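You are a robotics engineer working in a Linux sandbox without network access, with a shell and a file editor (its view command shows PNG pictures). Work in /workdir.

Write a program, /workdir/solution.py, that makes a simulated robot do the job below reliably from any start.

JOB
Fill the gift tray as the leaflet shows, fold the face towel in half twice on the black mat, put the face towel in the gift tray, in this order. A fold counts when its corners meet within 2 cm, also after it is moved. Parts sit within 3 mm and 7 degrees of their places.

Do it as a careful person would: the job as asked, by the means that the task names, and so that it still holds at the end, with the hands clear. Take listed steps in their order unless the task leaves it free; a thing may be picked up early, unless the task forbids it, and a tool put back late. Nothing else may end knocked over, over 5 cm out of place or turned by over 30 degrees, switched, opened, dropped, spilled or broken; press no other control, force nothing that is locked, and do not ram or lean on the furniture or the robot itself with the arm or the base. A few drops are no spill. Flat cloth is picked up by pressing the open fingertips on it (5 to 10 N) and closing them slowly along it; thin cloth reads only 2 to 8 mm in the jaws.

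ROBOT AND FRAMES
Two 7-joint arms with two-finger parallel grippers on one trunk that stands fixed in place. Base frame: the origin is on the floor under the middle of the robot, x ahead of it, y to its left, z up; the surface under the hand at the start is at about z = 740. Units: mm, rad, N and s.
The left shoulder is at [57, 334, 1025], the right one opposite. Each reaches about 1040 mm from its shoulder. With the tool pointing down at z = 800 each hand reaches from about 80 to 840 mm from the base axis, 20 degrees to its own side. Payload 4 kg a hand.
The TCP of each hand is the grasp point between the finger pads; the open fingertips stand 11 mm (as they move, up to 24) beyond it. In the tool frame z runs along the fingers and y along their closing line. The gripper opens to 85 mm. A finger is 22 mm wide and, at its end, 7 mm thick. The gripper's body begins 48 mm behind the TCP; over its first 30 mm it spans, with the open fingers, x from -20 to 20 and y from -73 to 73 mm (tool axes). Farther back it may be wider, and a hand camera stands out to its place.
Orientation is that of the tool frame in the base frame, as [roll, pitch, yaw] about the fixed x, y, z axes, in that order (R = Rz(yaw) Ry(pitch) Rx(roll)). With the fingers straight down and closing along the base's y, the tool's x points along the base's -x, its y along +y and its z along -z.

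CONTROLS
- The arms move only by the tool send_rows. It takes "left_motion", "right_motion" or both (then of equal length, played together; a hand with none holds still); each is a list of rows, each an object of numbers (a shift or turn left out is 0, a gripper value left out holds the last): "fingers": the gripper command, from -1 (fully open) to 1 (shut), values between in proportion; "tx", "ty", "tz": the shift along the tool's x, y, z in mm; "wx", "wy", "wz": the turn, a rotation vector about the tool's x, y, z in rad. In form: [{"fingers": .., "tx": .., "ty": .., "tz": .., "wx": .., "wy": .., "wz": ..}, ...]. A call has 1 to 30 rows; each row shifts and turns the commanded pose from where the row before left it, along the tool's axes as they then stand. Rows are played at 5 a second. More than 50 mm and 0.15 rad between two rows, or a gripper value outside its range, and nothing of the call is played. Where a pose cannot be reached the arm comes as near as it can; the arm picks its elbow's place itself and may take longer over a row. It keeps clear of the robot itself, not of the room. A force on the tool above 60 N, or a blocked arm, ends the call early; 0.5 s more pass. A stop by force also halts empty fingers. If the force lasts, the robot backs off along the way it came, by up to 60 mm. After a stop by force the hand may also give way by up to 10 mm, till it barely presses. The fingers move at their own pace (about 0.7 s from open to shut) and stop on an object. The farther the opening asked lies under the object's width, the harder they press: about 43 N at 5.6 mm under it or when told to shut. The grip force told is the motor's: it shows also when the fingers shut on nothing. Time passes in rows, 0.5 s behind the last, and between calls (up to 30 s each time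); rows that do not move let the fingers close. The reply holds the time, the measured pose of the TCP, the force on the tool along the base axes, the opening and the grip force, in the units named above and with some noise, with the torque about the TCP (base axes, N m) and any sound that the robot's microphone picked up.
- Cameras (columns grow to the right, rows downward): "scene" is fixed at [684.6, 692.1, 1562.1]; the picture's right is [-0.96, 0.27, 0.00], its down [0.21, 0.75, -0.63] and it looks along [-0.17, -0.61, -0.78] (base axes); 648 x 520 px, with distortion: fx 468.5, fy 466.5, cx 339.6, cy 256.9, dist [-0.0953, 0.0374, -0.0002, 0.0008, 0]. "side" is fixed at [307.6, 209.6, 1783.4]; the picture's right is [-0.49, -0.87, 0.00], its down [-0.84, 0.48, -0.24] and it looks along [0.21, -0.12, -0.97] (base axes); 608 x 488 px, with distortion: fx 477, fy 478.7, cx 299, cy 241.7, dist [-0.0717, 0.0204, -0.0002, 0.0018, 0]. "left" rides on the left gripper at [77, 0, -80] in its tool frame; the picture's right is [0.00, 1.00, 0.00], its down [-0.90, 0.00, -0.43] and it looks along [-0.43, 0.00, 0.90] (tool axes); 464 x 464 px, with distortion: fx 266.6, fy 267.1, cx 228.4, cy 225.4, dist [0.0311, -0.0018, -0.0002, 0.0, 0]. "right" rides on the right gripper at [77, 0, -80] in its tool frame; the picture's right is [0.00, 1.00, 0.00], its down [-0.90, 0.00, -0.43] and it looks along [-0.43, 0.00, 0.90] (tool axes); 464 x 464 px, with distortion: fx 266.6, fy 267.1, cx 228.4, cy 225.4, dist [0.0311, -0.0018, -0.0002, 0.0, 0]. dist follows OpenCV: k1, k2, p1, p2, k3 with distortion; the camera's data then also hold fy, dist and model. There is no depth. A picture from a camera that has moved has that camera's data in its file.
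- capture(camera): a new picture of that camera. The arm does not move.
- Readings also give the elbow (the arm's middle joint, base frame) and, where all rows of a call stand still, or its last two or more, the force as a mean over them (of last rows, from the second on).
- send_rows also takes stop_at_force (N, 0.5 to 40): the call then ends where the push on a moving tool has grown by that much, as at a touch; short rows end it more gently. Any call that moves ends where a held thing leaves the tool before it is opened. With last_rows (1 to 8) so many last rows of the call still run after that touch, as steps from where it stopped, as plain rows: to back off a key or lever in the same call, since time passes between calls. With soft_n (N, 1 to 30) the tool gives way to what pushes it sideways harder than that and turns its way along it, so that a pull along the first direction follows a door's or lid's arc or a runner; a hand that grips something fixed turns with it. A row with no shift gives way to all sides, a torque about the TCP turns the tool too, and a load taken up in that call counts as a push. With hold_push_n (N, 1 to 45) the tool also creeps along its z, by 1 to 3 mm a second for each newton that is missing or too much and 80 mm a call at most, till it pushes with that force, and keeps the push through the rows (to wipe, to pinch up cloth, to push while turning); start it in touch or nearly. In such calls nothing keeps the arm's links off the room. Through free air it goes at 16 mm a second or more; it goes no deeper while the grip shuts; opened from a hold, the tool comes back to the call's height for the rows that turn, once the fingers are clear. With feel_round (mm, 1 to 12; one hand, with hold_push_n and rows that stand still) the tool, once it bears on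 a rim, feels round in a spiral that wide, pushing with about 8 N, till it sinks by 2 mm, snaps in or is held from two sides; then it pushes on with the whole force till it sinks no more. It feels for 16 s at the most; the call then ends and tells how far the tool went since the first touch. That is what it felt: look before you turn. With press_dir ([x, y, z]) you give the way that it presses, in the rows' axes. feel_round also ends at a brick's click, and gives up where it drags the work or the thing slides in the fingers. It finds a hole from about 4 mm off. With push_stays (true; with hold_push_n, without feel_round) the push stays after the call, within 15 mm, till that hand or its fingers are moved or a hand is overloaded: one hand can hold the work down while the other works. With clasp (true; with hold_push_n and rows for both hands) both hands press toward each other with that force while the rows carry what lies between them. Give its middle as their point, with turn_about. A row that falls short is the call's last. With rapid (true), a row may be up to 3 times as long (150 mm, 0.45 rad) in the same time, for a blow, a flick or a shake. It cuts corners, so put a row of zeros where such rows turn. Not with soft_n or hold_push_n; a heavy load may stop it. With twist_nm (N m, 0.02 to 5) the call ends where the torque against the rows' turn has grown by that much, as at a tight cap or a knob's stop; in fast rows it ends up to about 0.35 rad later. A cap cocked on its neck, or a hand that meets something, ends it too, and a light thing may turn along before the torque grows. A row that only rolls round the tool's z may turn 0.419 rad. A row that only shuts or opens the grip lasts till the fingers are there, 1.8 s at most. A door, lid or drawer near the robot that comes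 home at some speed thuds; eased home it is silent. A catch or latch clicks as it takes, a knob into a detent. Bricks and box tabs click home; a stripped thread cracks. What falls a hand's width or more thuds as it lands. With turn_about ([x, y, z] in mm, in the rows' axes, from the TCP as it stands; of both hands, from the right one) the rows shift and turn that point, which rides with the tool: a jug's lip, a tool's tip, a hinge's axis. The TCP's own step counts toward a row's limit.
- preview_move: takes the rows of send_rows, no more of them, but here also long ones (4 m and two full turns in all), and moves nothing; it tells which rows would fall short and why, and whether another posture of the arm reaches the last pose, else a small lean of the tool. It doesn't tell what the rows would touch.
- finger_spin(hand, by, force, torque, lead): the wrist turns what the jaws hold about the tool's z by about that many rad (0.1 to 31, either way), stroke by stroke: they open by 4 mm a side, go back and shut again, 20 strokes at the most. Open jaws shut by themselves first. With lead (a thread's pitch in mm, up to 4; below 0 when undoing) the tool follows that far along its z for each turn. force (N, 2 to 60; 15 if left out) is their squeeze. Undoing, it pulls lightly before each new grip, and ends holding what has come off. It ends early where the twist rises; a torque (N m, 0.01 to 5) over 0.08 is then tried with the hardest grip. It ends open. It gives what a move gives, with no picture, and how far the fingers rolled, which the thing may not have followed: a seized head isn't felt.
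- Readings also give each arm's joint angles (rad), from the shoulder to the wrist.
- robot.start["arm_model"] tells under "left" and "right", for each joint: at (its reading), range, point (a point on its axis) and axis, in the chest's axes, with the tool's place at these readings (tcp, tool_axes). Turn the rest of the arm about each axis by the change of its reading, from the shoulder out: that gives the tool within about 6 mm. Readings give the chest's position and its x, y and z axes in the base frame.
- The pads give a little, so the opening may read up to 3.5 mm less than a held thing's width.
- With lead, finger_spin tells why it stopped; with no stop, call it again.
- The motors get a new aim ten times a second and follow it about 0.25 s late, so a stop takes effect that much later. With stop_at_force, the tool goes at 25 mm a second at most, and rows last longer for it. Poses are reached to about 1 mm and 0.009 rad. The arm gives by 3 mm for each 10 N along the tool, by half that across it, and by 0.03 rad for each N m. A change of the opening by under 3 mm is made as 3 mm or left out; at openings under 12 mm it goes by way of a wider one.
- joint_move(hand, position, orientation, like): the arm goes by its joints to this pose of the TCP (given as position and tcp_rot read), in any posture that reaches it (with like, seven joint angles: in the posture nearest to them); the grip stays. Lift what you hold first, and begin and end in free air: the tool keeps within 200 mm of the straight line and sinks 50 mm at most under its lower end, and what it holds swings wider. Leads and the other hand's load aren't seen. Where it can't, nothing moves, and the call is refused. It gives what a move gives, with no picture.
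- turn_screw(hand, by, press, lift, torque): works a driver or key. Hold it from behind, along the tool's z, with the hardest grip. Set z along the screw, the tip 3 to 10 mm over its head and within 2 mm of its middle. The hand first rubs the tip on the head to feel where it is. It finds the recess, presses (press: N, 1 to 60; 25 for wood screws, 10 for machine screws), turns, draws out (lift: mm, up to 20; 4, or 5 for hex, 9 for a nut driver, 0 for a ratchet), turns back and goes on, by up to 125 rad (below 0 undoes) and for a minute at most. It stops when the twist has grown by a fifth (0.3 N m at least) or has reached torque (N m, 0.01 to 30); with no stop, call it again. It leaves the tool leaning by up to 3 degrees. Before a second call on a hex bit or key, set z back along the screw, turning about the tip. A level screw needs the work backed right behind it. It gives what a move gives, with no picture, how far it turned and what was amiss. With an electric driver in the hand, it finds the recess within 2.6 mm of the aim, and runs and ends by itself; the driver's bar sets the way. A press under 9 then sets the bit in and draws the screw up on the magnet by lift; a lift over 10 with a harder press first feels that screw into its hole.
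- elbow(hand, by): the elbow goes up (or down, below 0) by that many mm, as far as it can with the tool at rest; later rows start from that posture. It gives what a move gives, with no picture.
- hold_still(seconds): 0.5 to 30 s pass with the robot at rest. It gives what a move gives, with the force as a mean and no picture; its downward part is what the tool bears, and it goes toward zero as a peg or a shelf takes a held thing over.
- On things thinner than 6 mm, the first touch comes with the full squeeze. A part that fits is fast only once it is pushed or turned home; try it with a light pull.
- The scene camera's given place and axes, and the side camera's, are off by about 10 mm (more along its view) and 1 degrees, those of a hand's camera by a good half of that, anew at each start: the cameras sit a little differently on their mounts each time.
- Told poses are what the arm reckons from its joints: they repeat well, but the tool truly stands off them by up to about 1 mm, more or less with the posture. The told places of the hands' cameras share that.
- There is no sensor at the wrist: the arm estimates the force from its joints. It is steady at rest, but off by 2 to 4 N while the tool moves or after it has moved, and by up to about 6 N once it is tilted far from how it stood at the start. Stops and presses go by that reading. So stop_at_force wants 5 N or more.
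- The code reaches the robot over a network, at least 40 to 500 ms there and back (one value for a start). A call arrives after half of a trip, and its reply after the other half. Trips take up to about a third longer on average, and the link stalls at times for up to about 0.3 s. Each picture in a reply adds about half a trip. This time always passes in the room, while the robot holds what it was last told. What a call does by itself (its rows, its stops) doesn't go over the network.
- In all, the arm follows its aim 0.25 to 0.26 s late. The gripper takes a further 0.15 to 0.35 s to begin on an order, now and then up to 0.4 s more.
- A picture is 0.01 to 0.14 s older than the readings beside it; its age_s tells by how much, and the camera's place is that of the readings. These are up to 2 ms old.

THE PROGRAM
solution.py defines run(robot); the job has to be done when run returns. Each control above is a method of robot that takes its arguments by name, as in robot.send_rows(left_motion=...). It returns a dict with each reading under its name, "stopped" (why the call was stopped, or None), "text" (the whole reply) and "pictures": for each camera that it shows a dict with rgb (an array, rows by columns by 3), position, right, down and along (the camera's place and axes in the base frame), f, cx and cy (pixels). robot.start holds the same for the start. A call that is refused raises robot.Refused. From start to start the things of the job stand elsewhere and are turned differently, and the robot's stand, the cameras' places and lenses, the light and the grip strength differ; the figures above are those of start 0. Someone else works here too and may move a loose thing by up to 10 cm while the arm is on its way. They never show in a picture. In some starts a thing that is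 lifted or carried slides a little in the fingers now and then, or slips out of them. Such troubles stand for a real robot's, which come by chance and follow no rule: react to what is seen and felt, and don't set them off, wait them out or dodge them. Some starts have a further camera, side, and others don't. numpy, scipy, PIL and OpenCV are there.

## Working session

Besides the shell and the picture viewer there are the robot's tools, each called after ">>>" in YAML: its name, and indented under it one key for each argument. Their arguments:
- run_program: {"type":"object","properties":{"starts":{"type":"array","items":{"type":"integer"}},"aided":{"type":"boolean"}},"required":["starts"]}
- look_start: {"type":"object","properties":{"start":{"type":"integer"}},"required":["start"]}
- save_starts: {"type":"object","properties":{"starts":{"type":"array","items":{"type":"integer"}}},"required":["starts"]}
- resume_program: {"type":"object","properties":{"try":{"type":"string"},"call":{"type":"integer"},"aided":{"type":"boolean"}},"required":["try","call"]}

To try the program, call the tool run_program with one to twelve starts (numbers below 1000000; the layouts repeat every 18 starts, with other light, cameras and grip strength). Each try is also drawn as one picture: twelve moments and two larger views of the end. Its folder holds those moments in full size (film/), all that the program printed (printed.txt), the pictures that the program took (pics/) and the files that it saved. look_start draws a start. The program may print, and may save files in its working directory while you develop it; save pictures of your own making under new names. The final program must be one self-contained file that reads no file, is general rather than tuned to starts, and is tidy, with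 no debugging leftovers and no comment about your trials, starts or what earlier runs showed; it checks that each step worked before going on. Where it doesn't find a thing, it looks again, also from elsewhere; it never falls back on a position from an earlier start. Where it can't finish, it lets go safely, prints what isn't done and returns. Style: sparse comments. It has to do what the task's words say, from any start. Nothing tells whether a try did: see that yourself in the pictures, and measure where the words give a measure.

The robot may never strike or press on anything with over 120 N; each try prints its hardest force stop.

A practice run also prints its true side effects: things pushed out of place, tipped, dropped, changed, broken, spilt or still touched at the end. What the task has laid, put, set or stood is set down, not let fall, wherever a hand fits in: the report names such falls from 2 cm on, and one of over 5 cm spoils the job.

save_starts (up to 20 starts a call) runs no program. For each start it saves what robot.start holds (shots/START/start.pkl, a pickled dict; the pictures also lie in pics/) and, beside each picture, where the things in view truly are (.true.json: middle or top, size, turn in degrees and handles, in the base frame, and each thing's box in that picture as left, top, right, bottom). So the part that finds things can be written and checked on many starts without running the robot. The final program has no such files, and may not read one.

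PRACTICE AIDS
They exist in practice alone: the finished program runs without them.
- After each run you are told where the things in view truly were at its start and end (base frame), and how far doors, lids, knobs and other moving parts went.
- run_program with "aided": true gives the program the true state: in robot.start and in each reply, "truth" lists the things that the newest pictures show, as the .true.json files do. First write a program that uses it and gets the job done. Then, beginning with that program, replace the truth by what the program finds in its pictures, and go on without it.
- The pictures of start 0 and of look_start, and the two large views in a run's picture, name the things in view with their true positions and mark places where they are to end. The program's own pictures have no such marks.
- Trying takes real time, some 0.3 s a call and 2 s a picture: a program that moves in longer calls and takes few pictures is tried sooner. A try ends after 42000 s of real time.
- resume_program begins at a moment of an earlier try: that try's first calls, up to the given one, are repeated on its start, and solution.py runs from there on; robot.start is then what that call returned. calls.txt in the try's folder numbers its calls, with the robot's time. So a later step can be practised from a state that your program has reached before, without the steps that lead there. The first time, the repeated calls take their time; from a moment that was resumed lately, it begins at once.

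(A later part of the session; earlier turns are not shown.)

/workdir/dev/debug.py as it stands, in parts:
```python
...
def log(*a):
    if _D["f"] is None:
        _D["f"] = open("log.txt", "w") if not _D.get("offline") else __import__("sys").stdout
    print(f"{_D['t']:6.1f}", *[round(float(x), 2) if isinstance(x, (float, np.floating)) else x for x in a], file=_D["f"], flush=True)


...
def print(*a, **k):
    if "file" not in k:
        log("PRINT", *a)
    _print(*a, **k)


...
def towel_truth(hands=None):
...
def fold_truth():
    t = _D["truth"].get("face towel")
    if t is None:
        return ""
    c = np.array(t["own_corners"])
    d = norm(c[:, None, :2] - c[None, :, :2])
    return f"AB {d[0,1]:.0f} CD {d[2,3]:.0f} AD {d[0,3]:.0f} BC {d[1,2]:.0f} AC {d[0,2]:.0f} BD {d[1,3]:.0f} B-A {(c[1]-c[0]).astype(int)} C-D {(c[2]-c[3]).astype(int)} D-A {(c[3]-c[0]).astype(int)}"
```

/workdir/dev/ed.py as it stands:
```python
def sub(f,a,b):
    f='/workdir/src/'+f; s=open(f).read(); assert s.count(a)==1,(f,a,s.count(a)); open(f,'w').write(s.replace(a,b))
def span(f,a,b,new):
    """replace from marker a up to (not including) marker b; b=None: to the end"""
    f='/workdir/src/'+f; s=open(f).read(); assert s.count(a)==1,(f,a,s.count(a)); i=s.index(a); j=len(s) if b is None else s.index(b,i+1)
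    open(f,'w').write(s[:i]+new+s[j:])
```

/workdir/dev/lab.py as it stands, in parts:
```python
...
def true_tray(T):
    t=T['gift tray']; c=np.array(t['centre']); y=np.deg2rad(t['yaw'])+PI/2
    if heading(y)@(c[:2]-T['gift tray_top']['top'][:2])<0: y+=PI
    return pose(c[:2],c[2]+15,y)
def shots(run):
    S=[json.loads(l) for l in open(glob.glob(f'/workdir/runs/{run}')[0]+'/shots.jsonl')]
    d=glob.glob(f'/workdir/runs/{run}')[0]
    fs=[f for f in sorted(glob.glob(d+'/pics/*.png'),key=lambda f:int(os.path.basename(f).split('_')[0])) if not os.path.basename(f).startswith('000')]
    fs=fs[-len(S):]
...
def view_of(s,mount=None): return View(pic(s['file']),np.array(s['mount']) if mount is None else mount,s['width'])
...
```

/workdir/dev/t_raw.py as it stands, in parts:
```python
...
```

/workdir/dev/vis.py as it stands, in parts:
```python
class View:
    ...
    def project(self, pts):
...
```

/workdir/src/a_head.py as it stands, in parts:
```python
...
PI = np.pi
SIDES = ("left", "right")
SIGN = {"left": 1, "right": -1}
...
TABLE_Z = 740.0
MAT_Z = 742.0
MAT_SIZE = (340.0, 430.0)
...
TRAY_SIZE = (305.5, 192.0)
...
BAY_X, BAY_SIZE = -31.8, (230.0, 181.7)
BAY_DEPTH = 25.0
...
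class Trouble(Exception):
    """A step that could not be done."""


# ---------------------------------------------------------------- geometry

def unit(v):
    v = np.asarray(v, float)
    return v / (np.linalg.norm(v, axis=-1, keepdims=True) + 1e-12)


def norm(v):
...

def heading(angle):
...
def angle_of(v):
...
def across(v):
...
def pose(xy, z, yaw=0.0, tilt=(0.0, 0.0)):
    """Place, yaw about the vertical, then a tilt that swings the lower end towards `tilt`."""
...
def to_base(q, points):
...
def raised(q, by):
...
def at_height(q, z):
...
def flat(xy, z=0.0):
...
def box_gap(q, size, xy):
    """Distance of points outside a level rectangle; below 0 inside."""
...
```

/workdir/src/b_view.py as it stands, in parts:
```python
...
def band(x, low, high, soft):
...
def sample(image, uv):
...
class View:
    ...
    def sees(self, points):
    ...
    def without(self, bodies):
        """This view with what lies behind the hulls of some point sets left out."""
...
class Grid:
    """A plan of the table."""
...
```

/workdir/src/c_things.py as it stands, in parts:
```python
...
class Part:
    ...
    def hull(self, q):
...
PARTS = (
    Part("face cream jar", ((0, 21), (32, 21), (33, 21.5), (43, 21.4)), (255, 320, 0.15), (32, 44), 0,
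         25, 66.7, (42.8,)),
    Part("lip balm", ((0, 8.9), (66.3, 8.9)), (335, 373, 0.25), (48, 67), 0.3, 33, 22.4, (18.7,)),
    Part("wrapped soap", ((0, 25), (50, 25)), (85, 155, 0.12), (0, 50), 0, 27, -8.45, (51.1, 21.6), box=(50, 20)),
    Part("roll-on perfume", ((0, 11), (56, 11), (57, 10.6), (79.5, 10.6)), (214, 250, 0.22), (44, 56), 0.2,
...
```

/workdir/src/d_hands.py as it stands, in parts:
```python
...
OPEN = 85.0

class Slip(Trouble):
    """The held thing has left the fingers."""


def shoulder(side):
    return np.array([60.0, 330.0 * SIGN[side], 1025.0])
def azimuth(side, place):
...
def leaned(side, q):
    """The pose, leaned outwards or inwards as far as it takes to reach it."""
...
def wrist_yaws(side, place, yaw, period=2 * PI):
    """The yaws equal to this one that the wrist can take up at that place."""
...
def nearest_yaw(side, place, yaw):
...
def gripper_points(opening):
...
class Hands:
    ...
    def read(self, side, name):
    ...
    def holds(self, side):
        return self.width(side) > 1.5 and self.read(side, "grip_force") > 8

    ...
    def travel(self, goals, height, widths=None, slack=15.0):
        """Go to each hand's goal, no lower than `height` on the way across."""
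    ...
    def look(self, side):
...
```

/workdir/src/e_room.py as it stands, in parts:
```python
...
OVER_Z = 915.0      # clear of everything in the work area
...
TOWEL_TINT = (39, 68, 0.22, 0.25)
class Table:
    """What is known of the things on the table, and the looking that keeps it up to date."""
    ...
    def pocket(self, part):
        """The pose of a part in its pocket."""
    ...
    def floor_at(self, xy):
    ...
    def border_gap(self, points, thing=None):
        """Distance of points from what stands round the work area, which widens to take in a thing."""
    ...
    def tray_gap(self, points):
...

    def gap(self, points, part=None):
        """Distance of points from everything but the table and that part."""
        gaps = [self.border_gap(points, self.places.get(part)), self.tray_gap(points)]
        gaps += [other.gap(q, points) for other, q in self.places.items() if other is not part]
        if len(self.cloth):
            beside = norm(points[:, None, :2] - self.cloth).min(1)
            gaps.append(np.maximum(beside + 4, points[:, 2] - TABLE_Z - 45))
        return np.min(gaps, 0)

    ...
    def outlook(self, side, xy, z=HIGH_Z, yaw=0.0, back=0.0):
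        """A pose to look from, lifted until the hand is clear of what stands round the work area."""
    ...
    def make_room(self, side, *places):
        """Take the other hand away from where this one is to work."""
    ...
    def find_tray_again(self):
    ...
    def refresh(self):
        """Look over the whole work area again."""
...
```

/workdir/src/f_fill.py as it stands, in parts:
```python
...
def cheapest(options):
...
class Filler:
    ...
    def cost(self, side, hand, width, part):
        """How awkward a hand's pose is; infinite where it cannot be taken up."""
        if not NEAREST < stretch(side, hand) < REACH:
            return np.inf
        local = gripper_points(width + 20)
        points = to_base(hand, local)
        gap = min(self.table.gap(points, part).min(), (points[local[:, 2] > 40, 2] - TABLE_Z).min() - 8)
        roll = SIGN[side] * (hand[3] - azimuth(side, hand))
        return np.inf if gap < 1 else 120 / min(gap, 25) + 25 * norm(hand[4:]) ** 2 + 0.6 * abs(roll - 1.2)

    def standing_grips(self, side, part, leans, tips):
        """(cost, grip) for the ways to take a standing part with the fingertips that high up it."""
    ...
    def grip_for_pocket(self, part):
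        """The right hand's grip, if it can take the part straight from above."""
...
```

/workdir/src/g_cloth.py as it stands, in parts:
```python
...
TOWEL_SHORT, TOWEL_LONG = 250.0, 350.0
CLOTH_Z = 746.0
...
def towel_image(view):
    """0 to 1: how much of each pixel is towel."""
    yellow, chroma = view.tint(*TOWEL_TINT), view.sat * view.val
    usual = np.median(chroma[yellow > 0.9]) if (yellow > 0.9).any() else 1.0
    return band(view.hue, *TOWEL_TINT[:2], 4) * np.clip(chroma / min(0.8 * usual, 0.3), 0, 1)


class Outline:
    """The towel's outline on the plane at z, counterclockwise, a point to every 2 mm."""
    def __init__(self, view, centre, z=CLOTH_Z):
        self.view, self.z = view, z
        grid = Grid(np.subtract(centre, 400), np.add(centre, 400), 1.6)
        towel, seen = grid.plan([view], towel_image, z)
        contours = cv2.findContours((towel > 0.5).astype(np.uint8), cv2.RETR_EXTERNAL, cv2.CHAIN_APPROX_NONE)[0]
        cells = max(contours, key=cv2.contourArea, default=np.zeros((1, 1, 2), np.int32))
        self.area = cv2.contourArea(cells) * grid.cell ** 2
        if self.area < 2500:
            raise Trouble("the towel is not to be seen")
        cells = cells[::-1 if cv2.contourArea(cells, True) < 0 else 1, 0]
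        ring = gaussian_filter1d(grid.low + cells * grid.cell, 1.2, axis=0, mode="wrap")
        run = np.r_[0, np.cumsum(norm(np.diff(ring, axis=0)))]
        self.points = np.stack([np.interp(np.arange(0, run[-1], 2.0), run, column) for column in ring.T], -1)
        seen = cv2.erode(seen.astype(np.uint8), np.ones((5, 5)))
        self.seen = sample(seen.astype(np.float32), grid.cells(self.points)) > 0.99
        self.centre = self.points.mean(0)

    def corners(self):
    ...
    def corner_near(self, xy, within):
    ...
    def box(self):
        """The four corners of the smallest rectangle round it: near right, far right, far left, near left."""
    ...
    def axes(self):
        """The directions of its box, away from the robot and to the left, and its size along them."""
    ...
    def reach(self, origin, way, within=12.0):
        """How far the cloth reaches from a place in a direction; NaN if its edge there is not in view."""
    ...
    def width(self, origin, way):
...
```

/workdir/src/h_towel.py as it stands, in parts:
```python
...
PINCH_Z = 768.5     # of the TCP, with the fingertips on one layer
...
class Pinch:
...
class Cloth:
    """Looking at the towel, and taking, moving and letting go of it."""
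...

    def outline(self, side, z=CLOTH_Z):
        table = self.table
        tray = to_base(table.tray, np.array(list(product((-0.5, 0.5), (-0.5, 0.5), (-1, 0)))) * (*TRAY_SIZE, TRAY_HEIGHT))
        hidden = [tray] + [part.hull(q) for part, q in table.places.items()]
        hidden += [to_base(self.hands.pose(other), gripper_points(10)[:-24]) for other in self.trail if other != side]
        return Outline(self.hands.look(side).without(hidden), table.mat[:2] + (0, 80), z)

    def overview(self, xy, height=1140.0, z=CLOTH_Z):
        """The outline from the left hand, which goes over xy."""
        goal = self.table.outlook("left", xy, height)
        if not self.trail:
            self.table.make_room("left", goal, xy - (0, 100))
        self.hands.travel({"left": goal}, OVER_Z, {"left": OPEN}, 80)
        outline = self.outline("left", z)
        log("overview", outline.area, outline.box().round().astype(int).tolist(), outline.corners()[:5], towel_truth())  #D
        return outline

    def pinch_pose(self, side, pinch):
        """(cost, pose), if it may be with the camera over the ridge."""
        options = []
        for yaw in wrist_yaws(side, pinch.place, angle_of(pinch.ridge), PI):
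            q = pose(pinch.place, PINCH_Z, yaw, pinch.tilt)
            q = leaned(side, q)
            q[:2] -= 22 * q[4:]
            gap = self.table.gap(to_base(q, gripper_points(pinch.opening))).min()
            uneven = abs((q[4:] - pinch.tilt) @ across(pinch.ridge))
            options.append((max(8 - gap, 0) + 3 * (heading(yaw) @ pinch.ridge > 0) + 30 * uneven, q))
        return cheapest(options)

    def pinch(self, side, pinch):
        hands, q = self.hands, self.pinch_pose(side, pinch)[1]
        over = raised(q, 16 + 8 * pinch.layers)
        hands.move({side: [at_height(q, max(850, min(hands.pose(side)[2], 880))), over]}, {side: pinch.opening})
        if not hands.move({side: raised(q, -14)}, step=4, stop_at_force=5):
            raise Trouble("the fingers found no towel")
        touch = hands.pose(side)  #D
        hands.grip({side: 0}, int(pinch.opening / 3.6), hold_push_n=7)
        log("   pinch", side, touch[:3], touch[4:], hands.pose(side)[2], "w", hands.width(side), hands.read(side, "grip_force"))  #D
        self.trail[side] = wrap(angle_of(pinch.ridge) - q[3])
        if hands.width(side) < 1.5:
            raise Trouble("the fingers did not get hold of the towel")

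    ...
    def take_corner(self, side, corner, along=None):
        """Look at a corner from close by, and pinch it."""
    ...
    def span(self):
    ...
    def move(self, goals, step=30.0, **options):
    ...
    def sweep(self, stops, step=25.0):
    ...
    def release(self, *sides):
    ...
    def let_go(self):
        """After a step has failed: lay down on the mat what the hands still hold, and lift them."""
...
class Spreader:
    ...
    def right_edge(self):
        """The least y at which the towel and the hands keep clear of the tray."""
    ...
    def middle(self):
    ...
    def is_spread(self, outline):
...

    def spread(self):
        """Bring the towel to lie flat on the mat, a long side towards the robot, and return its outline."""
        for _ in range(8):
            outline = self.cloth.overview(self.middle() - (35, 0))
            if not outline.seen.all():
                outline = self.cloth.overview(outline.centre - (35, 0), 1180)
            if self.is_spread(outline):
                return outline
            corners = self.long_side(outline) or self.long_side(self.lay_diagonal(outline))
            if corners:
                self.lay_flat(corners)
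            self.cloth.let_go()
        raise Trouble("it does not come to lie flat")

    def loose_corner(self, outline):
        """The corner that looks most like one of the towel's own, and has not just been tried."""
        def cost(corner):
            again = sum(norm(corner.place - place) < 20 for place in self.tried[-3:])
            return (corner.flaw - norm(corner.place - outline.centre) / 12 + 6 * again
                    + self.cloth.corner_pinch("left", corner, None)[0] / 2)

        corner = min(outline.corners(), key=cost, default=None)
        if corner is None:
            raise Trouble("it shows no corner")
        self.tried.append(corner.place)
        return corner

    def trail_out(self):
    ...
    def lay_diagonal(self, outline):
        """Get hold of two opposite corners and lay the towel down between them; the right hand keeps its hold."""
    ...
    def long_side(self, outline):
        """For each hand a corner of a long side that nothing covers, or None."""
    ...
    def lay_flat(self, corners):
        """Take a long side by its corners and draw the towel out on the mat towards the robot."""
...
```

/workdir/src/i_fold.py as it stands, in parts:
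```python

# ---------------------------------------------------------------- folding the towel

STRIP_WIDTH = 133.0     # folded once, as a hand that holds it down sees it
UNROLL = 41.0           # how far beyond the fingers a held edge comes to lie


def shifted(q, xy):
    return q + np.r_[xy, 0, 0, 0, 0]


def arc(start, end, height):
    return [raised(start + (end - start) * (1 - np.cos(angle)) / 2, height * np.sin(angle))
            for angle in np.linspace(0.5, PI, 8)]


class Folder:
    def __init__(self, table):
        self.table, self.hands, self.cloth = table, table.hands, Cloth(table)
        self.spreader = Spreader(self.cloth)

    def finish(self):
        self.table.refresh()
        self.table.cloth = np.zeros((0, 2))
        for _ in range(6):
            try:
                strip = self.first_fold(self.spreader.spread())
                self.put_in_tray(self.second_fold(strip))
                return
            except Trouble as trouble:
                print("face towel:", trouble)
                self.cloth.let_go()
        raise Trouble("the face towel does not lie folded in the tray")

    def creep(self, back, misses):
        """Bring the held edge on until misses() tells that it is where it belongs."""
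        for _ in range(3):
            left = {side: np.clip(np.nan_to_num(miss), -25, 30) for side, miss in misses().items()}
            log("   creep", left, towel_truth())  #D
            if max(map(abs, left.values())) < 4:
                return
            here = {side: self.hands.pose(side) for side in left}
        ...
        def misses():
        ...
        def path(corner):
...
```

>>> resume_program:
  try: "018_start2"
  call: 330
  aided: true

```text
start 2: the program ran to its end; ended at 752 s after 20 calls; force stops 0; side effects: none; picture: runs/020_start2/film.png
truly, at the start (base frame, mm): gift tray middle [440.0, -274.0, 757.0], turned -68.0 degrees; face cream jar middle [258.0, 226.0, 762.0], turned 107.0 degrees; serum bottle middle [610.0, 88.0, 784.0], turned 80.0 degrees; wrapped soap middle [486.0, 246.0, 765.0], turned -91.0 degrees; lip balm middle [695.0, 143.0, 773.0], turned -59.0 degrees; roll-on perfume middle [684.0, 216.0, 780.0], turned -34.0 degrees; face towel middle [419.0, 46.0, 761.0], its own corners [[342.0, 9.0, 745.0], [441.0, -55.0, 748.0], [524.0, 168.0, 746.0], [299.0, 73.0, 745.0]], 36% lying open; black mat top [425.0, -20.0, 742.0], turned 90.0 degrees; gift tray top [410.0, -286.0, 746.0], turned 112.0 degrees; gift tray leaflet middle [768.0, -112.0, 873.0], turned -94.0 degrees; saddle hook middle [356.0, 385.0, 771.0], turned -90.0 degrees; rack post middle [505.0, 405.0, 818.0], turned 90.0 degrees; saddle hook middle [356.0, 430.0, 771.0], turned -90.0 degrees; beige foundation bottle middle [488.0, -555.0, 776.0], turned -90.0 degrees; cream foundation bottle middle [554.0, -555.0, 776.0], turned -90.0 degrees; hook holder middle [377.0, 430.0, 760.0], turned -90.0 degrees
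truly, at the end (base frame, mm): gift tray middle [440.0, -274.0, 757.0], turned -68.0 degrees; face cream jar middle [525.0, -168.0, 777.0], turned -142.0 degrees; serum bottle middle [578.0, -300.0, 797.0], turned -138.0 degrees; wrapped soap middle [553.0, -237.0, 779.0], turned 113.0 degrees; lip balm middle [541.0, -209.0, 788.0], turned 35.0 degrees; roll-on perfume middle [564.0, -267.0, 794.0], turned -9.0 degrees; face towel middle [408.0, -290.0, 762.0], its own corners [[313.0, -272.0, 752.0], [319.0, -279.0, 769.0], [309.0, -287.0, 774.0], [317.0, -266.0, 781.0]], 26% lying open; black mat top [425.0, -20.0, 742.0], turned 90.0 degrees; gift tray top [410.0, -286.0, 746.0], turned 112.0 degrees; saddle hook middle [356.0, 385.0, 771.0], turned -90.0 degrees; saddle hook middle [356.0, 430.0, 771.0], turned -90.0 degrees; beige foundation bottle middle [488.0, -555.0, 776.0], turned -90.0 degrees; rack post middle [505.0, 405.0, 818.0], turned 90.0 degrees; blue nail polish middle [422.0, -555.0, 774.0], turned -90.0 degrees; cream foundation bottle middle [554.0, -555.0, 776.0], turned -90.0 degrees; hook holder middle [377.0, 430.0, 760.0], turned -90.0 degrees
```

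```bash
cd /workdir && r=$(ls runs | tail -1) && echo $r && cut -c1-300 runs/$r/log.txt; CROP=200 SZ=380 COLS=3 python dev/t_raw.py $r:1:
```

```text
020_start2
 727.0    pinch right [342.4 -80.2 770.2] [0.01 0.28] 773.0 w 13.2 37.2
 727.0    pinched TRUE [[301,-93,751],[316,-88,774],[306,-90,788],[295,-76,791]] open 0.24 top 794.0 sides [28,17,18,44] AB 16 CD 18 AD 18 BC 10 AC 6 BD 24 B-A [15  5 23] C-D [ 11 -14  -3] D-A [-6 17 40]
 731.3    hanging TRUE [[306,19,1011],[319,24,1036],[308,23,1050],[296,40,1051]] open 0.1 top 1053.0 sides [29,18,21,46] AB 14 CD 21 AD 23 BC 11 AC 4 BD 28 B-A [13  5 25] C-D [ 12 -17  -1] D-A [-10  21  40]
 736.8    over TRUE [[445,-228,909],[452,-237,932],[445,-229,945],[457,-211,951]] open 0.1 top 951.0 sides [26,17,22,47] AB 11 CD 22 AD 21 BC 11 AC 1 BD 26 B-A [ 7 -9 23] C-D [-12 -18  -6] D-A [12 17 42]
 741.7    laid [ 0.7 -1.4  5.7] TRUE [[326,-283,765],[336,-287,784],[328,-281,797],[337,-265,802]] open 0.23 top 803.0 sides [22,16,19,43] AB 11 CD 18 AD 21 BC 10 AC 3 BD 22 B-A [10 -4 19] C-D [ -9 -16  -5] D-A [11 18 37]
 748.9    done TRUE [[313,-272,752],[319,-279,769],[309,-287,774],[317,-266,781]] open 0.26 top 797.0 sides [19,14,24,30] AB 9 CD 22 AD 7 BC 13 AC 16 BD 13 B-A [ 6 -7 17] C-D [ -8 -21  -7] D-A [ 4  6 29]
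6
```

View /workdir/view/a.png

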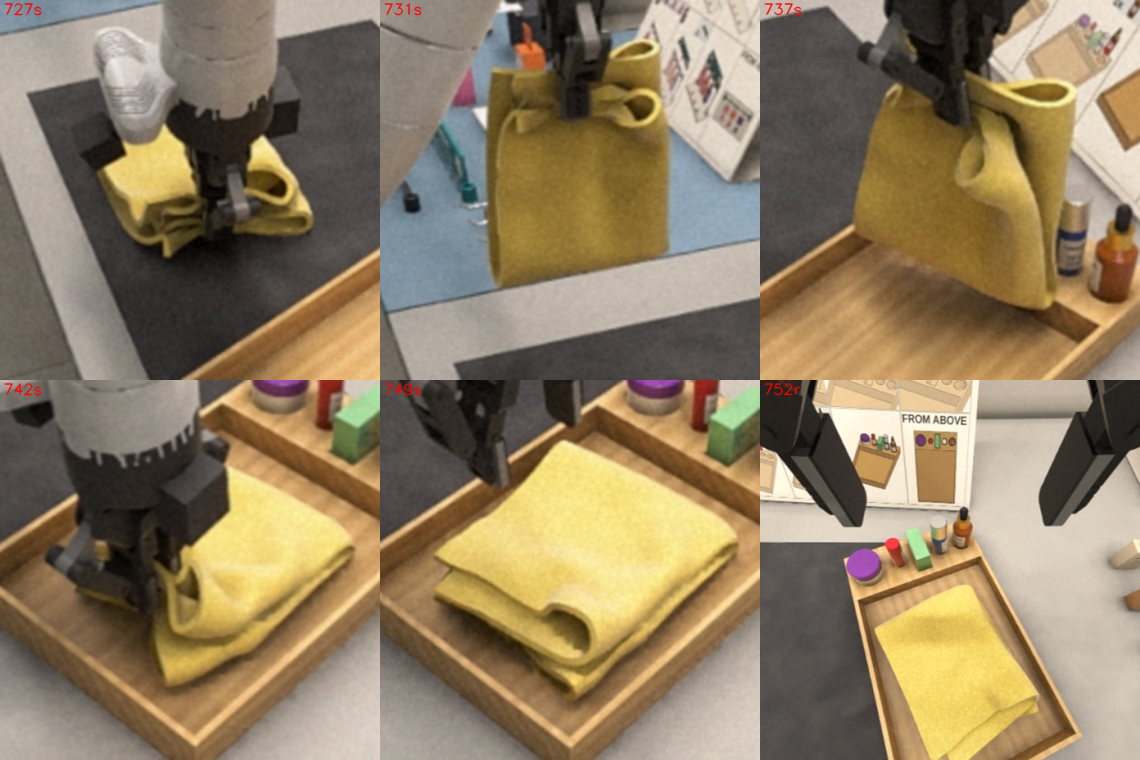

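```bash
cd /workdir && cat > /tmp/c.py <<'E'
exec(open('/workdir/dev/lab.py').read())
for run in sorted(os.listdir('runs')):
    if not os.path.exists(f'runs/{run}/shots.jsonl') or run<'006' or run>'0109': continue
    W=[];T=[]
    try: S=shots(run)
    except Exception as e: continue
    for s in S[:40:3]:
        if s['side']=='scene' or 'gift tray' not in s['truth'] or 'gift tray_top' not in s['truth'] or 'face towel' not in s['truth']: continue
        v=view_of(s); d=(2*v.rgb[...,1]-v.rgb[...,0]-v.rgb[...,2])/(v.rgb.sum(-1)+.05)
        tr=true_tray(s['truth']); g=Grid((-145,-90),(85,90),6).xy.reshape(-1,2); p=to_base(tr,flat(g,-10)); p=p[v.sees(p)]
        if len(p)>50: W.append(np.c_[sample(d,v.project(p)),sample(v.hue,v.project(p)),sample(v.sat,v.project(p))])
        g=Grid((-35,-35),(35,35),3).xy.reshape(-1,2); p=flat(g+s['truth']['face towel']['centre'][:2],765); p=p[v.sees(p)]
        if len(p)>50: T.append(np.c_[sample(d,v.project(p)),sample(v.hue,v.project(p)),sample(v.sat,v.project(p))])
    if W and T:
        W=np.vstack(W);T=np.vstack(T); T=T[T[:,2]>.25]; W=W[(W[:,1]<62)]
        print(run,'wood',np.percentile(W[:,0],[50,99,99.9]).round(3),np.percentile(W[:,1],[50,99.5]).round(),'towel',np.percentile(T[:,0],[1,10,50]).round(3),np.percentile(T[:,1],[1,50]).round())
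for run in ('015_start2','020_start2'):
  for s in shots(run):
    if s['side']!='scene':
        v=view_of(s); d=(2*v.rgb[...,1]-v.rgb[...,0]-v.rgb[...,2])/(v.rgb.sum(-1)+.05); m=(v.hue>52)&(v.hue<66)&(v.sat>.15)&(v.val>.9)
        if m.sum()>500: print(run,s['t'],np.percentile(d[m],[1,10,50]).round(3))
E
python /tmp/c.py; python - <<'E'
import json,glob,numpy as np
for i in range(18):
    fs=glob.glob(f'/workdir/shots/{i}/pics/*scene.true.json')
    d=json.load(open(fs[0])); th=d if isinstance(d,list) else d.get('things',d)
    T={t['name']+('_top' if 'top' in t else ''):t for t in th}
    m=np.array(T['black mat_top']['top']); l=T.get('gift tray leaflet')
    print(i,'leaflet',l and (np.array(l['centre'])-m)[:2],l and l['yaw'],l and l.get('size'),[ (n[:4],tuple((np.array(T[n]['centre'])-m)[:2].astype(int).tolist())) for n in ('face cream jar','lip balm','wrapped soap','roll-on perfume','serum bottle') if n in T and T[n]['centre'][0]-m[0]>200])
E
```

```text
0 leaflet None None None [('roll', (261, 291)), ('seru', (270, 181))]
1 leaflet None None None [('seru', (223, 282))]
2 leaflet [343. -92.] -94.0 [420.0, 193.0, 265.0] [('lip ', (270, 163)), ('roll', (259, 236))]
3 leaflet None None None []
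4 leaflet None None None []
5 leaflet None None None []
6 leaflet None None None []
7 leaflet [328.  45.] -88.0 [420.0, 193.0, 265.0] []
8 leaflet [329.  18.] -92.0 [420.0, 193.0, 265.0] []
9 leaflet [337. -99.] -86.0 [420.0, 193.0, 265.0] []
10 leaflet None None None []
11 leaflet None None None []
12 leaflet [351. -67.] -100.0 [420.0, 193.0, 265.0] [('lip ', (248, 184))]
13 leaflet None None None [('seru', (263, 283))]
14 leaflet [329. -99.] -86.0 [420.0, 193.0, 265.0] [('face', (348, 192)), ('seru', (226, 272))]
15 leaflet None None None [('face', (253, 246))]
16 leaflet None None None [('lip ', (256, 91))]
17 leaflet None None None []Traceback (most recent call last):
  File "/tmp/c.py", line 9, in <module>
    v=view_of(s); d=(2*v.rgb[...,1]-v.rgb[...,0]-v.rgb[...,2])/(v.rgb.sum(-1)+.05)
  File "<string>", line 28, in view_of
KeyError: 'file'
```

```bash
cd /workdir && sed -i "s/        if s\['side'\]=='scene' or 'gift tray' not/        if 'file' not in s or s['side']=='scene' or 'gift tray' not/" /tmp/c.py && python /tmp/c.py; cat > dev/t_grip.py <<'E'
exec(open('/workdir/dev/lab.py').read())
def truth0(i):
    T={}
    for f in glob.glob(f'/workdir/shots/{i}/pics/*.true.json'):
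        d=json.load(open(f)); th=d if isinstance(d,list) else d.get('things',d)
        T.update({t['name']+('_top' if 'top' in t else ''):t for t in th})
    return T
def table_of(T):
    table=Table(None); table.mat=pose(T['black mat_top']['top'],742); table.tray=true_tray(T)
    for p in PARTS:
        t=T[p.name]; table.places[p]=pose(t['centre'],table.floor_at(np.array(t['centre'][:2])),np.deg2rad(t['yaw'])+PI/2)
    return table
if __name__=='__main__':
  for i in range(18):
    T=truth0(i); table=table_of(T); f=Filler(table); out=[]
    for p in PARTS:
        g=f.grip_for_pocket(p)
        if g is None:
            c,g=cheapest([o for side in SIDES for o in f.standing_grips(side,p,np.arange(-0.6,0.61,0.1),max(20,p.height-58))])
            out.append(f"{p.name[:4]} {c:.0f}{g.side[0]}/{norm(g.hand[4:]):.1f}")
        table.filled.append(p); table.places[p]=table.pocket(p)
    l=T.get('gift tray leaflet')
    print(i,out, l and ((np.array(l['centre'])[:2]-table.mat[:2]),l['yaw']))
E
python dev/t_grip.py
```

```text
009_start3 wood [0.03 0.04 0.04] [35. 38.] towel [0.08 0.1  0.13] [42. 47.]
009_start4 wood [0.03 0.04 0.05] [35. 38.] towel [0.08 0.1  0.13] [42. 47.]
009_start8 wood [0.02 0.04 0.04] [35. 37.] towel [0.09 0.11 0.14] [43. 47.]
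009_start9 wood [0.03 0.04 0.05] [35. 38.] towel [0.09 0.11 0.14] [42. 47.]
015_start2 592.4 [0.13 0.16 0.17]
015_start2 596.7 [0.15 0.17 0.19]
015_start2 627.7 [0.08 0.15 0.15]
015_start2 631.4 [0.14 0.17 0.19]
015_start2 668.3 [0.12 0.15 0.15]
015_start2 671.6 [0.07 0.13 0.15]
015_start2 706.4 [0.07 0.08 0.17]
015_start2 709.7 [0.08 0.09 0.11]
020_start2 712.2 [0.13 0.15 0.15]
020_start2 752.2 [0.13 0.14 0.15]
0 ['face 5l/0.0', 'lip  5l/0.0', 'wrap 5l/0.0', 'roll 44l/0.4', 'seru infl/0.6'] None
1 ['face 5l/0.0', 'lip  5r/0.0', 'wrap 22l/0.3', 'roll 7l/0.0', 'seru 10l/0.1'] None
2 ['lip  43l/0.3', 'wrap 5r/0.0', 'roll 19l/0.3', 'seru 5r/0.0'] (array([343., -92.]), -94.0)
3 ['face 5l/0.0', 'lip  7l/0.1', 'wrap 5l/0.0', 'roll 5l/0.0', 'seru 5l/0.0'] None
4 ['face 5l/0.0', 'lip  10l/0.0', 'wrap 8l/0.1', 'roll 5l/0.0', 'seru 5l/0.0'] None
5 ['face 12l/0.2', 'lip  5l/0.0', 'wrap 5l/0.0', 'roll 7l/0.0', 'seru 5l/0.0'] None
6 ['face 6l/0.0', 'lip  5l/0.0', 'wrap 10l/0.1', 'roll 5l/0.0', 'seru 5l/0.0'] None
7 ['wrap 6l/0.0', 'roll 5l/0.0', 'seru 5l/0.0'] (array([328.,  45.]), -88.0)
8 ['face 7l/0.0', 'lip  5r/0.0', 'wrap 5l/0.0', 'seru 5r/0.0'] (array([329.,  18.]), -92.0)
9 ['face 5l/0.0', 'lip  5r/0.0', 'roll 5l/0.0', 'seru 5r/0.0'] (array([337., -99.]), -86.0)
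10 ['face 7l/0.1', 'lip  5l/0.0', 'wrap 5r/0.0', 'roll 8l/0.0', 'seru 5l/0.0'] None
11 ['face 6l/0.0', 'lip  5l/0.0', 'wrap 5l/0.0', 'roll 7l/0.0', 'seru 5l/0.0'] None
12 ['face 12l/0.2', 'lip  6l/0.0'] (array([351., -67.]), -100.0)
13 ['face 5l/0.0', 'lip  9l/0.0', 'wrap 8l/0.0', 'roll 5l/0.0', 'seru 27l/0.4'] None
14 ['face 21l/0.4', 'lip  5l/0.0', 'wrap 5l/0.0', 'roll 5r/0.0', 'seru 9l/0.1'] (array([329., -99.]), -86.0)
15 ['face 40l/0.3', 'lip  5r/0.0', 'roll 6l/0.0', 'seru 5r/0.0'] None
16 ['face 6l/0.0', 'lip  14l/0.3', 'wrap 6r/0.0', 'roll 6l/0.0', 'seru 5l/0.0'] None
17 ['face 5l/0.0', 'lip  8l/0.0', 'wrap 6l/0.0', 'roll 8l/0.0', 'seru 5l/0.0'] None
```

```bash
cd /workdir && python - <<'E'
exec(open('/workdir/dev/ed.py').read())
sub('g_cloth.py','''    return band(view.hue, *TOWEL_TINT[:2], 4) * np.clip(chroma / min(0.8 * usual, 0.3), 0, 1)''',
'''    not_wood = band(view.rgb @ np.float32([-1, 2, -1]) / (view.rgb.sum(-1) + 0.05), 0.055, 9, 0.03)
    return band(view.hue, *TOWEL_TINT[:2], 4) * np.minimum(chroma / min(0.8 * usual, 0.3), not_wood)''')
sub('e_room.py','''    def gap(self, points, part=None):
        """Distance of points from everything but the table and that part."""
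        gaps = [self.border_gap(points, self.places.get(part)), self.tray_gap(points)]''',
'''    def gap(self, points, part=None, leeway=0.0):
        """Distance of points from everything but the table and that part."""
        gaps = [self.border_gap(points, self.places.get(part)) + leeway, self.tray_gap(points)]''')
sub('f_fill.py','''        gap = min(self.table.gap(points, part).min(), (points[local[:, 2] > 40, 2] - TABLE_Z).min() - 8)
        roll = SIGN[side] * (hand[3] - azimuth(side, hand))
        return np.inf if gap < 1 else 120 / min(gap, 25) + 25 * norm(hand[4:]) ** 2 + 0.6 * abs(roll - 1.2)''',
'''        leeway = np.clip(5 - self.table.border_gap(points, self.table.places.get(part)).min(), 0, 22)
        gap = min(self.table.gap(points, part, leeway).min(), (points[local[:, 2] > 40, 2] - TABLE_Z).min() - 8)
        roll = SIGN[side] * (hand[3] - azimuth(side, hand))
        return np.inf if gap < 1 else 120 / min(gap, 25) + 15 * leeway + 25 * norm(hand[4:]) ** 2 + 0.6 * abs(roll - 1.2)''')
E
python dev/t_grip.py | head -3; python - <<'E'
import json,glob
L={}
for d in sorted(glob.glob('/workdir/runs/*')):
    try:
        for l in open(d+'/shots.jsonl'):
            t=json.loads(l)['truth']
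            if 'gift tray leaflet' in t and 'black mat_top' in t:
                a=t['gift tray leaflet']; m=t['black mat_top']['top']; L[int(d.split('start')[1])]=(a['centre'][0]-m[0],a['centre'][1]-m[1],a['yaw']); break
    except FileNotFoundError: pass
print(L)
E
grep -E "relay|PRINT|measure" runs/010_start0/log.txt | grep -i seru | head -5 | cut -c1-200;  grep -E "relay|PRINT|measure" runs/007_start0/log.txt | grep -i seru | head -5 | cut -c1-200
```

```text
0 ['face 5l/0.0', 'lip  5l/0.0', 'wrap 5l/0.0', 'roll 56l/0.4', 'seru 152l/0.5'] None
1 ['face 5l/0.0', 'lip  5r/0.0', 'wrap 22l/0.3', 'roll 7l/0.0', 'seru 10l/0.1'] None
2 ['lip  43l/0.3', 'wrap 5r/0.0', 'roll 19l/0.3', 'seru 5r/0.0'] (array([343., -92.]), -94.0)
{0: (297.0, -92.0, -87.0), 11: (329.0, -121.0, -86.0), 2: (343.0, -92.0, -94.0), 7: (328.0, 45.0, -88.0), 1: (358.0, -41.0, -82.0), 12: (351.0, -67.0, -100.0), 3: (353.0, -45.0, -100.0), 4: (315.0, -10.0, -83.0), 8: (329.0, 18.0, -92.0), 9: (337.0, -99.0, -86.0)}
 501.1 relay serum bottle inf ('left', array([846.62, 310.05, 791.29,   0.26,  -0.58,  -0.16]), 0.0)
 501.1 PRINT serum bottle: neither hand can get at it
 519.8 relay serum bottle inf ('left', array([847.13, 309.79, 791.29,   0.26,  -0.58,  -0.16]), 0.0)
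 519.8 PRINT serum bottle: neither hand can get at it
 559.0 relay serum bottle inf ('left', array([845.11, 310.67, 791.29,   0.26,  -0.58,  -0.16]), 0.0)
 399.5 relay serum bottle 14.13 [849.05 308.5  792.29   0.     0.3    0.  ]
 408.4 measure left serum bottle 0.8 [849.05 311.5  740.     0.     0.     0.  ] err [ 4.1  0.5 -1. ] tilt 0
 424.5 PRINT serum bottle: it slipped out of the fingers; trying again
 429.8 relay serum bottle 16.47 [723.71 241.14 794.29   1.31  -0.    -0.  ]
 437.6 measure left serum bottle 0.5 [735.71 232.14 742.     0.     0.     0.  ] err [-17.3 -11.9  25. ] tilt 84
```

```bash
cd /workdir && python - <<'E'
exec(open('/workdir/dev/ed.py').read())
sub('d_hands.py','self.read(side, "grip_force") > 8','self.read(side, "grip_force") > 3')
span('h_towel.py','    def outline(self, side','    def overview(','''    def outline(self, side, z=CLOTH_Z):
        hidden = [part.hull(q) for part, q in self.table.places.items()]
        hidden += [to_base(self.hands.pose(other), gripper_points(10)[:-24]) for other in self.trail if other != side]
        return Outline(self.hands.look(side).without(hidden), self.hands.pose(side)[:2], z)

''')
span('h_towel.py','    def overview(','    def pinch_pose(','''    def overview(self, xy, height=1140.0, z=CLOTH_Z, side="left"):
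        """The outline from a hand that goes over xy."""
        goal = self.table.outlook(side, xy, height)
        if not self.trail:
            self.table.make_room(side, goal, xy - (0, 100 * SIGN[side]))
        self.hands.travel({side: goal}, OVER_Z, {side: OPEN}, 80)
        outline = self.outline(side, z)
        log("overview", outline.area, outline.box().round().astype(int).tolist(), outline.corners()[:5], towel_truth())  #D
        return outline

    def find(self, xy):
        """The whole outline of the towel, which was last near xy."""
        mat = self.table.mat[:2]
        for place in (xy, mat - (0, 250), mat + (0, 250), mat + (130, 0), mat - (130, 0)):
            try:
                outline = self.overview(place - (35, 0), side=self.nearer_hand(place))
                if outline.seen.all():
                    return outline
                return self.overview(outline.centre - (35, 0), 1180, side=self.nearer_hand(outline.centre))
            except Unseen:
                continue
        raise Unseen("it is not to be seen")

    def nearer_hand(self, xy):
        return "left" if xy[1] > self.table.mat[1] - 90 else "right"

''')
sub('g_cloth.py','raise Trouble("the towel is not to be seen")','raise Unseen("it is not to be seen")')
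sub('a_head.py','''    """A step that could not be done."""
''','''    """A step that could not be done."""


class Slip(Trouble):
    """The held thing has left the fingers."""


class Unseen(Trouble):
    """A thing is not in the picture."""
''')
sub('d_hands.py','''class Slip(Trouble):
    """The held thing has left the fingers."""


''','')
sub('h_towel.py','''            options.append((max(8 - gap, 0) + 3 * (heading(yaw) @ pinch.ridge > 0) + 30 * uneven, q))''',
'''            lean = norm(q[4:] - pinch.tilt)
            options.append((max(8 - gap, 0) + 3 * (heading(yaw) @ pinch.ridge > 0) + 30 * uneven + 40 * lean ** 2, q))''')
sub('h_towel.py','''            q = pose(pinch.place, PINCH_Z, yaw, pinch.tilt)
            q = leaned(side, q)
''','''            q = leaned(side, pose(pinch.place, PINCH_Z + self.table.floor_at(pinch.place) - MAT_Z, yaw, pinch.tilt))
''')
sub('h_towel.py','''        hands.move({side: [at_height(q, max(850, min(hands.pose(side)[2], 880))), over]}, {side: pinch.opening})''',
'''        hands.travel({side: over}, 880, {side: pinch.opening})''')
span('h_towel.py','    def spread(self):','    def loose_corner(','''    def spread(self):
        """Bring the towel to lie flat on the mat, a long side towards the robot, and return its outline."""
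        for _ in range(8):
            outline = self.cloth.find(self.middle())
            if self.is_spread(outline):
                return outline
            if box_gap(self.table.mat, MAT_SIZE, outline.centre) > 30 or outline.centre[1] < self.right_edge():
                self.fetch(outline)
            elif corners := self.long_side(outline) or self.long_side(self.lay_diagonal(outline)):
                self.lay_flat(corners)
            self.cloth.let_go()
        raise Trouble("it does not come to lie flat")

    def fetch(self, outline):
        """Take the towel anywhere and lift it over the mat."""
        cloth = self.cloth
        places = [xy for xy in Grid(outline.centre - 120, outline.centre + 120, 30).xy.reshape(-1, 2)
                  if cv2.pointPolygonTest(outline.points.astype(np.float32), xy.tolist(), True) > 20]
        pinches = [Pinch(xy, heading(angle), 56.0, 8) for xy in places + [outline.centre] for angle in (0, 0.8, 1.6, 2.4)]
        side, pinch = min(product(SIDES, pinches), key=lambda option: cloth.pinch_pose(*option)[0]
                          + sum(10 for place in self.tried[-3:] if norm(option[1].place - place) < 20))
        self.tried.append(pinch.place)
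        self.table.make_room(side, pinch.place, self.middle())
        cloth.pinch(side, pinch)
        cloth.move({side: at_height(self.hands.pose(side), 1130)}, slack=80)

''')
open('/workdir/src/i_fold.py','w').write('''

# ---------------------------------------------------------------- folding the towel

# Folded once, as each hand sees it while it holds the edge. The slight skew
# makes up for the upper layer's lead in the second fold.
HELD_WIDTH = {"left": 129.0, "right": 133.0}
STRIP_WIDTH = 125.0
PACKET_LENGTH = 182.0
UNROLL = 41.0       # how far beyond the fingers a held edge comes to lie
PINCH_LINE = 52.0   # of the folded towel's pinches, from its open side


def shifted(q, xy):
    return q + np.r_[xy, 0, 0, 0, 0]


def arc(start, end, height):
    return [raised(start + (end - start) * (1 - np.cos(angle)) / 2, height * np.sin(angle))
            for angle in np.linspace(0.5, PI, 8)]


def folded_axes(outline):
    """A point of the line on which a folded towel is pinched, and the directions away from its open side and left."""
    (back, left), _ = outline.axes()
    return outline.centre + (PINCH_LINE - outline.reach(outline.centre, -back, 150)) * back, back, left


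class Folder:
    def __init__(self, table):
        self.table, self.hands, self.cloth = table, table.hands, Cloth(table)
        self.spreader = Spreader(self.cloth)
        self.folds, self.place = 0, None

    def finish(self):
        self.table.refresh()
        self.table.cloth = np.zeros((0, 2))
        for _ in range(20):
            try:
                if self.advance():
                    return
            except Trouble as trouble:
                print("face towel:", trouble)
                self.cloth.let_go()
        raise Trouble("the face towel does not lie folded in the tray")

    def advance(self):
        """Take the towel one step on. True once it lies folded in the tray."""
        if self.folds == 0:
            return self.first_fold(self.spreader.spread())
        outline = self.inspect()
        if self.folds == 1:
            return self.second_fold(outline)
        if box_gap(self.table.tray, TRAY_SIZE, outline.centre) > 0:
            return self.put_in_tray(outline)
        if box_gap(self.bay(), BAY_SIZE, outline.points).max() > 0:
            return self.slide(outline.centre, self.bay()[:2])
        return True

    def bay(self):
        return np.r_[to_base(self.table.tray, (BAY_X, 0, -BAY_DEPTH)), self.table.tray[3:]]

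    def inspect(self):
        """The towel's outline, if it is as it should be after the folds made so far."""
        cloth, folds, self.folds = self.cloth, self.folds, 0
        for _ in range(2):
            outline = cloth.overview(self.place + (40, 0), 1010, 742 + 8 * folds, cloth.nearer_hand(self.place))
            near, self.place = norm(outline.centre - self.place) < 40, outline.centre
            if near and outline.seen.all():
                break
        ways, size = outline.axes()
        short, long = ways[np.argsort(size)]
        length = outline.width(outline.centre, long)
        widths = np.array([outline.width(outline.centre + y * (length / 2 - 35) * long, short) for y in (-1, 1)])
        log(("", "STRIP", "PACKET")[folds], size, length, widths, outline.area / np.prod(size), fold_truth())  #D
        if not (abs(length - (TOWEL_LONG + 5, PACKET_LENGTH)[folds - 1]) < 22
                and np.abs(widths - STRIP_WIDTH).max() < 8 + 10 * folds and outline.area > 0.85 * np.prod(size)):
            raise Trouble("its corners do not meet")
        self.folds = folds
        return outline

    def creep(self, back, misses):
        """Bring the held edge on until misses() tells that it is where it belongs."""
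        for _ in range(3):
            seen = misses()
            rest = {side: np.clip(np.nan_to_num(miss), 0, 30) for side, miss in seen.items()}
            log("   creep", *seen.values(), *[self.hands.pose(side)[:2] for side in seen], towel_truth())  #D
            if max(rest.values()) < 3.5:
                return
            here = {side: self.hands.pose(side) for side in rest}
            there = {side: shifted(here[side], -miss * back) for side, miss in rest.items()}
            self.cloth.sweep([{side: raised((here[side] + there[side]) / 2, 16) for side in rest}, there], 8)

    def first_fold(self, outline):
        """Bring the far corners onto the near ones."""
        cloth, hands = self.cloth, self.hands
        (back, left), _ = outline.axes()
        for side, xy in zip(SIDES, outline.box()[[2, 1]]):
            cloth.take_corner(side, outline.corner_near(xy, 22), -SIGN[side] * left)
        left = unit(hands.pose("left")[:2] - hands.pose("right")[:2])
        back = -across(left)
        taut = {side: shifted(at_height(hands.pose(side), PINCH_Z + 13), 10 * back) for side in SIDES}
        cloth.move(taut, 8)
        cloth.move({side: arc(q, shifted(q, (UNROLL + 42 - TOWEL_SHORT) * back), 78) for side, q in taut.items()}, 15)

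        def miss(side):
            line = hands.pose(side)[:2] - 18 * SIGN[side] * left
            return 2 * (cloth.outline(side, self.table.floor_at(line) + 4).width(line, back) - HELD_WIDTH[side])

        self.creep(back, lambda: {side: miss(side) for side in SIDES})
        self.folds, self.place = 1, (hands.pose("left")[:2] + hands.pose("right")[:2]) / 2 + 25 * back
        log("folding", hands.pose("left")[:3], hands.pose("right")[:3])  #D
        cloth.release(*SIDES)

    def second_fold(self, strip):
        """Bring the left end onto the right one."""
        cloth, hands = self.cloth, self.hands
        line, back, left = folded_axes(strip)
        cloth.pinch("left", Pinch(line + (strip.reach(line, left) - 16) * left, -back, 44.0, 2, -0.1 * left))
        log("   pinched", towel_truth(hands))  #D

        # Drawing it a little to the left leaves room for a hand between it and the gifts.
        end = line + (14 - strip.reach(line, -left)) * left
        room = min(part.gap(q, flat(end, q[2] + 20)) for part, q in self.table.places.items())
        pull = np.clip(80 - room, 4, 30) * left
        start = shifted(raised(hands.pose("left"), 8), pull)
        corner = end + pull - PINCH_LINE * back

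        def path():
            return arc(start, pose(corner + PINCH_LINE * back + (UNROLL + 10) * left, PINCH_Z + 26, start[3]), 108)

        def miss():
            return cloth.outline("left", 749).reach(hands.pose("left")[:2] - 20 * heading(start[3]), -left) - UNROLL

        cloth.move({"left": [start] + path()[:5]}, 18)
        seen = cloth.outline("left").corner_near(corner, 25)
        log("   lower corner", corner, seen, towel_truth())  #D
        corner = seen.place if seen else corner
        cloth.move({"left": path()[5:]}, 15)
        self.creep(left, lambda: {"left": miss()})
        log("folding", hands.pose("left")[:3])  #D
        self.folds, self.place = 2, hands.pose("left")[:2] + 50 * left + 12 * back
        cloth.release("left")

    def put_in_tray(self, packet):
        """Take the towel by its four corners and lay it in the bay, the closed end towards the gifts."""
        cloth, hands, table, tilt = self.cloth, self.hands, self.table, 0.28
        line, back, left = folded_axes(packet)
        pinch = Pinch(line - (packet.reach(line, -left) - 22) * left, -back, 56.0, 5, tilt * left)
        table.find_tray_again()
        table.make_room("right", pinch.place, packet.centre)
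        cloth.pinch("right", pinch)
        log("   pinched", towel_truth(hands), fold_truth())  #D
        start = hands.pose("right")
        cloth.move({"right": [shifted(raised(start, 150 * np.sin(angle)), 130 * (1 - np.cos(angle)) * left)
                              for angle in (0.4, 0.8, 1.2)] + [shifted(raised(start, 280), 110 * left)]}, 20)

        def over_bay(x, z):
            bay = self.bay()
            yaws = wrist_yaws("right", bay, start[3] + bay[3] - angle_of(left))
            yaw = yaws[0] if len(yaws) else nearest_yaw("right", bay, start[3])
            return pose(bay[:2] + x * heading(bay[3]), bay[2] + 24 + z, yaw, tilt * heading(bay[3]))

        cloth.move({"right": over_bay(75, 270)}, 25)
        log("   hanging", towel_truth(hands), fold_truth())  #D
        cloth.move({"right": [over_bay(75, 165)] + [over_bay(100 - 136 * np.sin(angle), 14 + 135 * np.cos(angle))
                                                    for angle in np.linspace(0.3, PI / 2, 5)]}, 14)
        log("   laid", hands.read("right", "ft_force"), towel_truth(hands), fold_truth())  #D
        self.place = self.bay()[:2]
        cloth.release("right")

    def slide(self, xy, goal):
        """Press the fingertips lightly on the folded towel and move it."""
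        hands = self.hands
        q = self.cloth.pinch_pose("right", Pinch(xy, heading(self.table.tray[3]), 40.0))[1]
        hands.travel({"right": raised(q, 70)}, 880, {"right": 40.0})
        hands.move({"right": q}, step=4, stop_at_force=5)
        hands.move({"right": shifted(raised(hands.pose("right"), 1), goal - xy)}, step=4)
        hands.move({"right": at_height(hands.pose("right"), 880)})
        self.place = goal
''')
E
grep -n "def test_drop" -A2 dev/debug.py; dev/mk.sh
```

```text
69:def test_drop(filler, side, part):
70-    pass
71-
```

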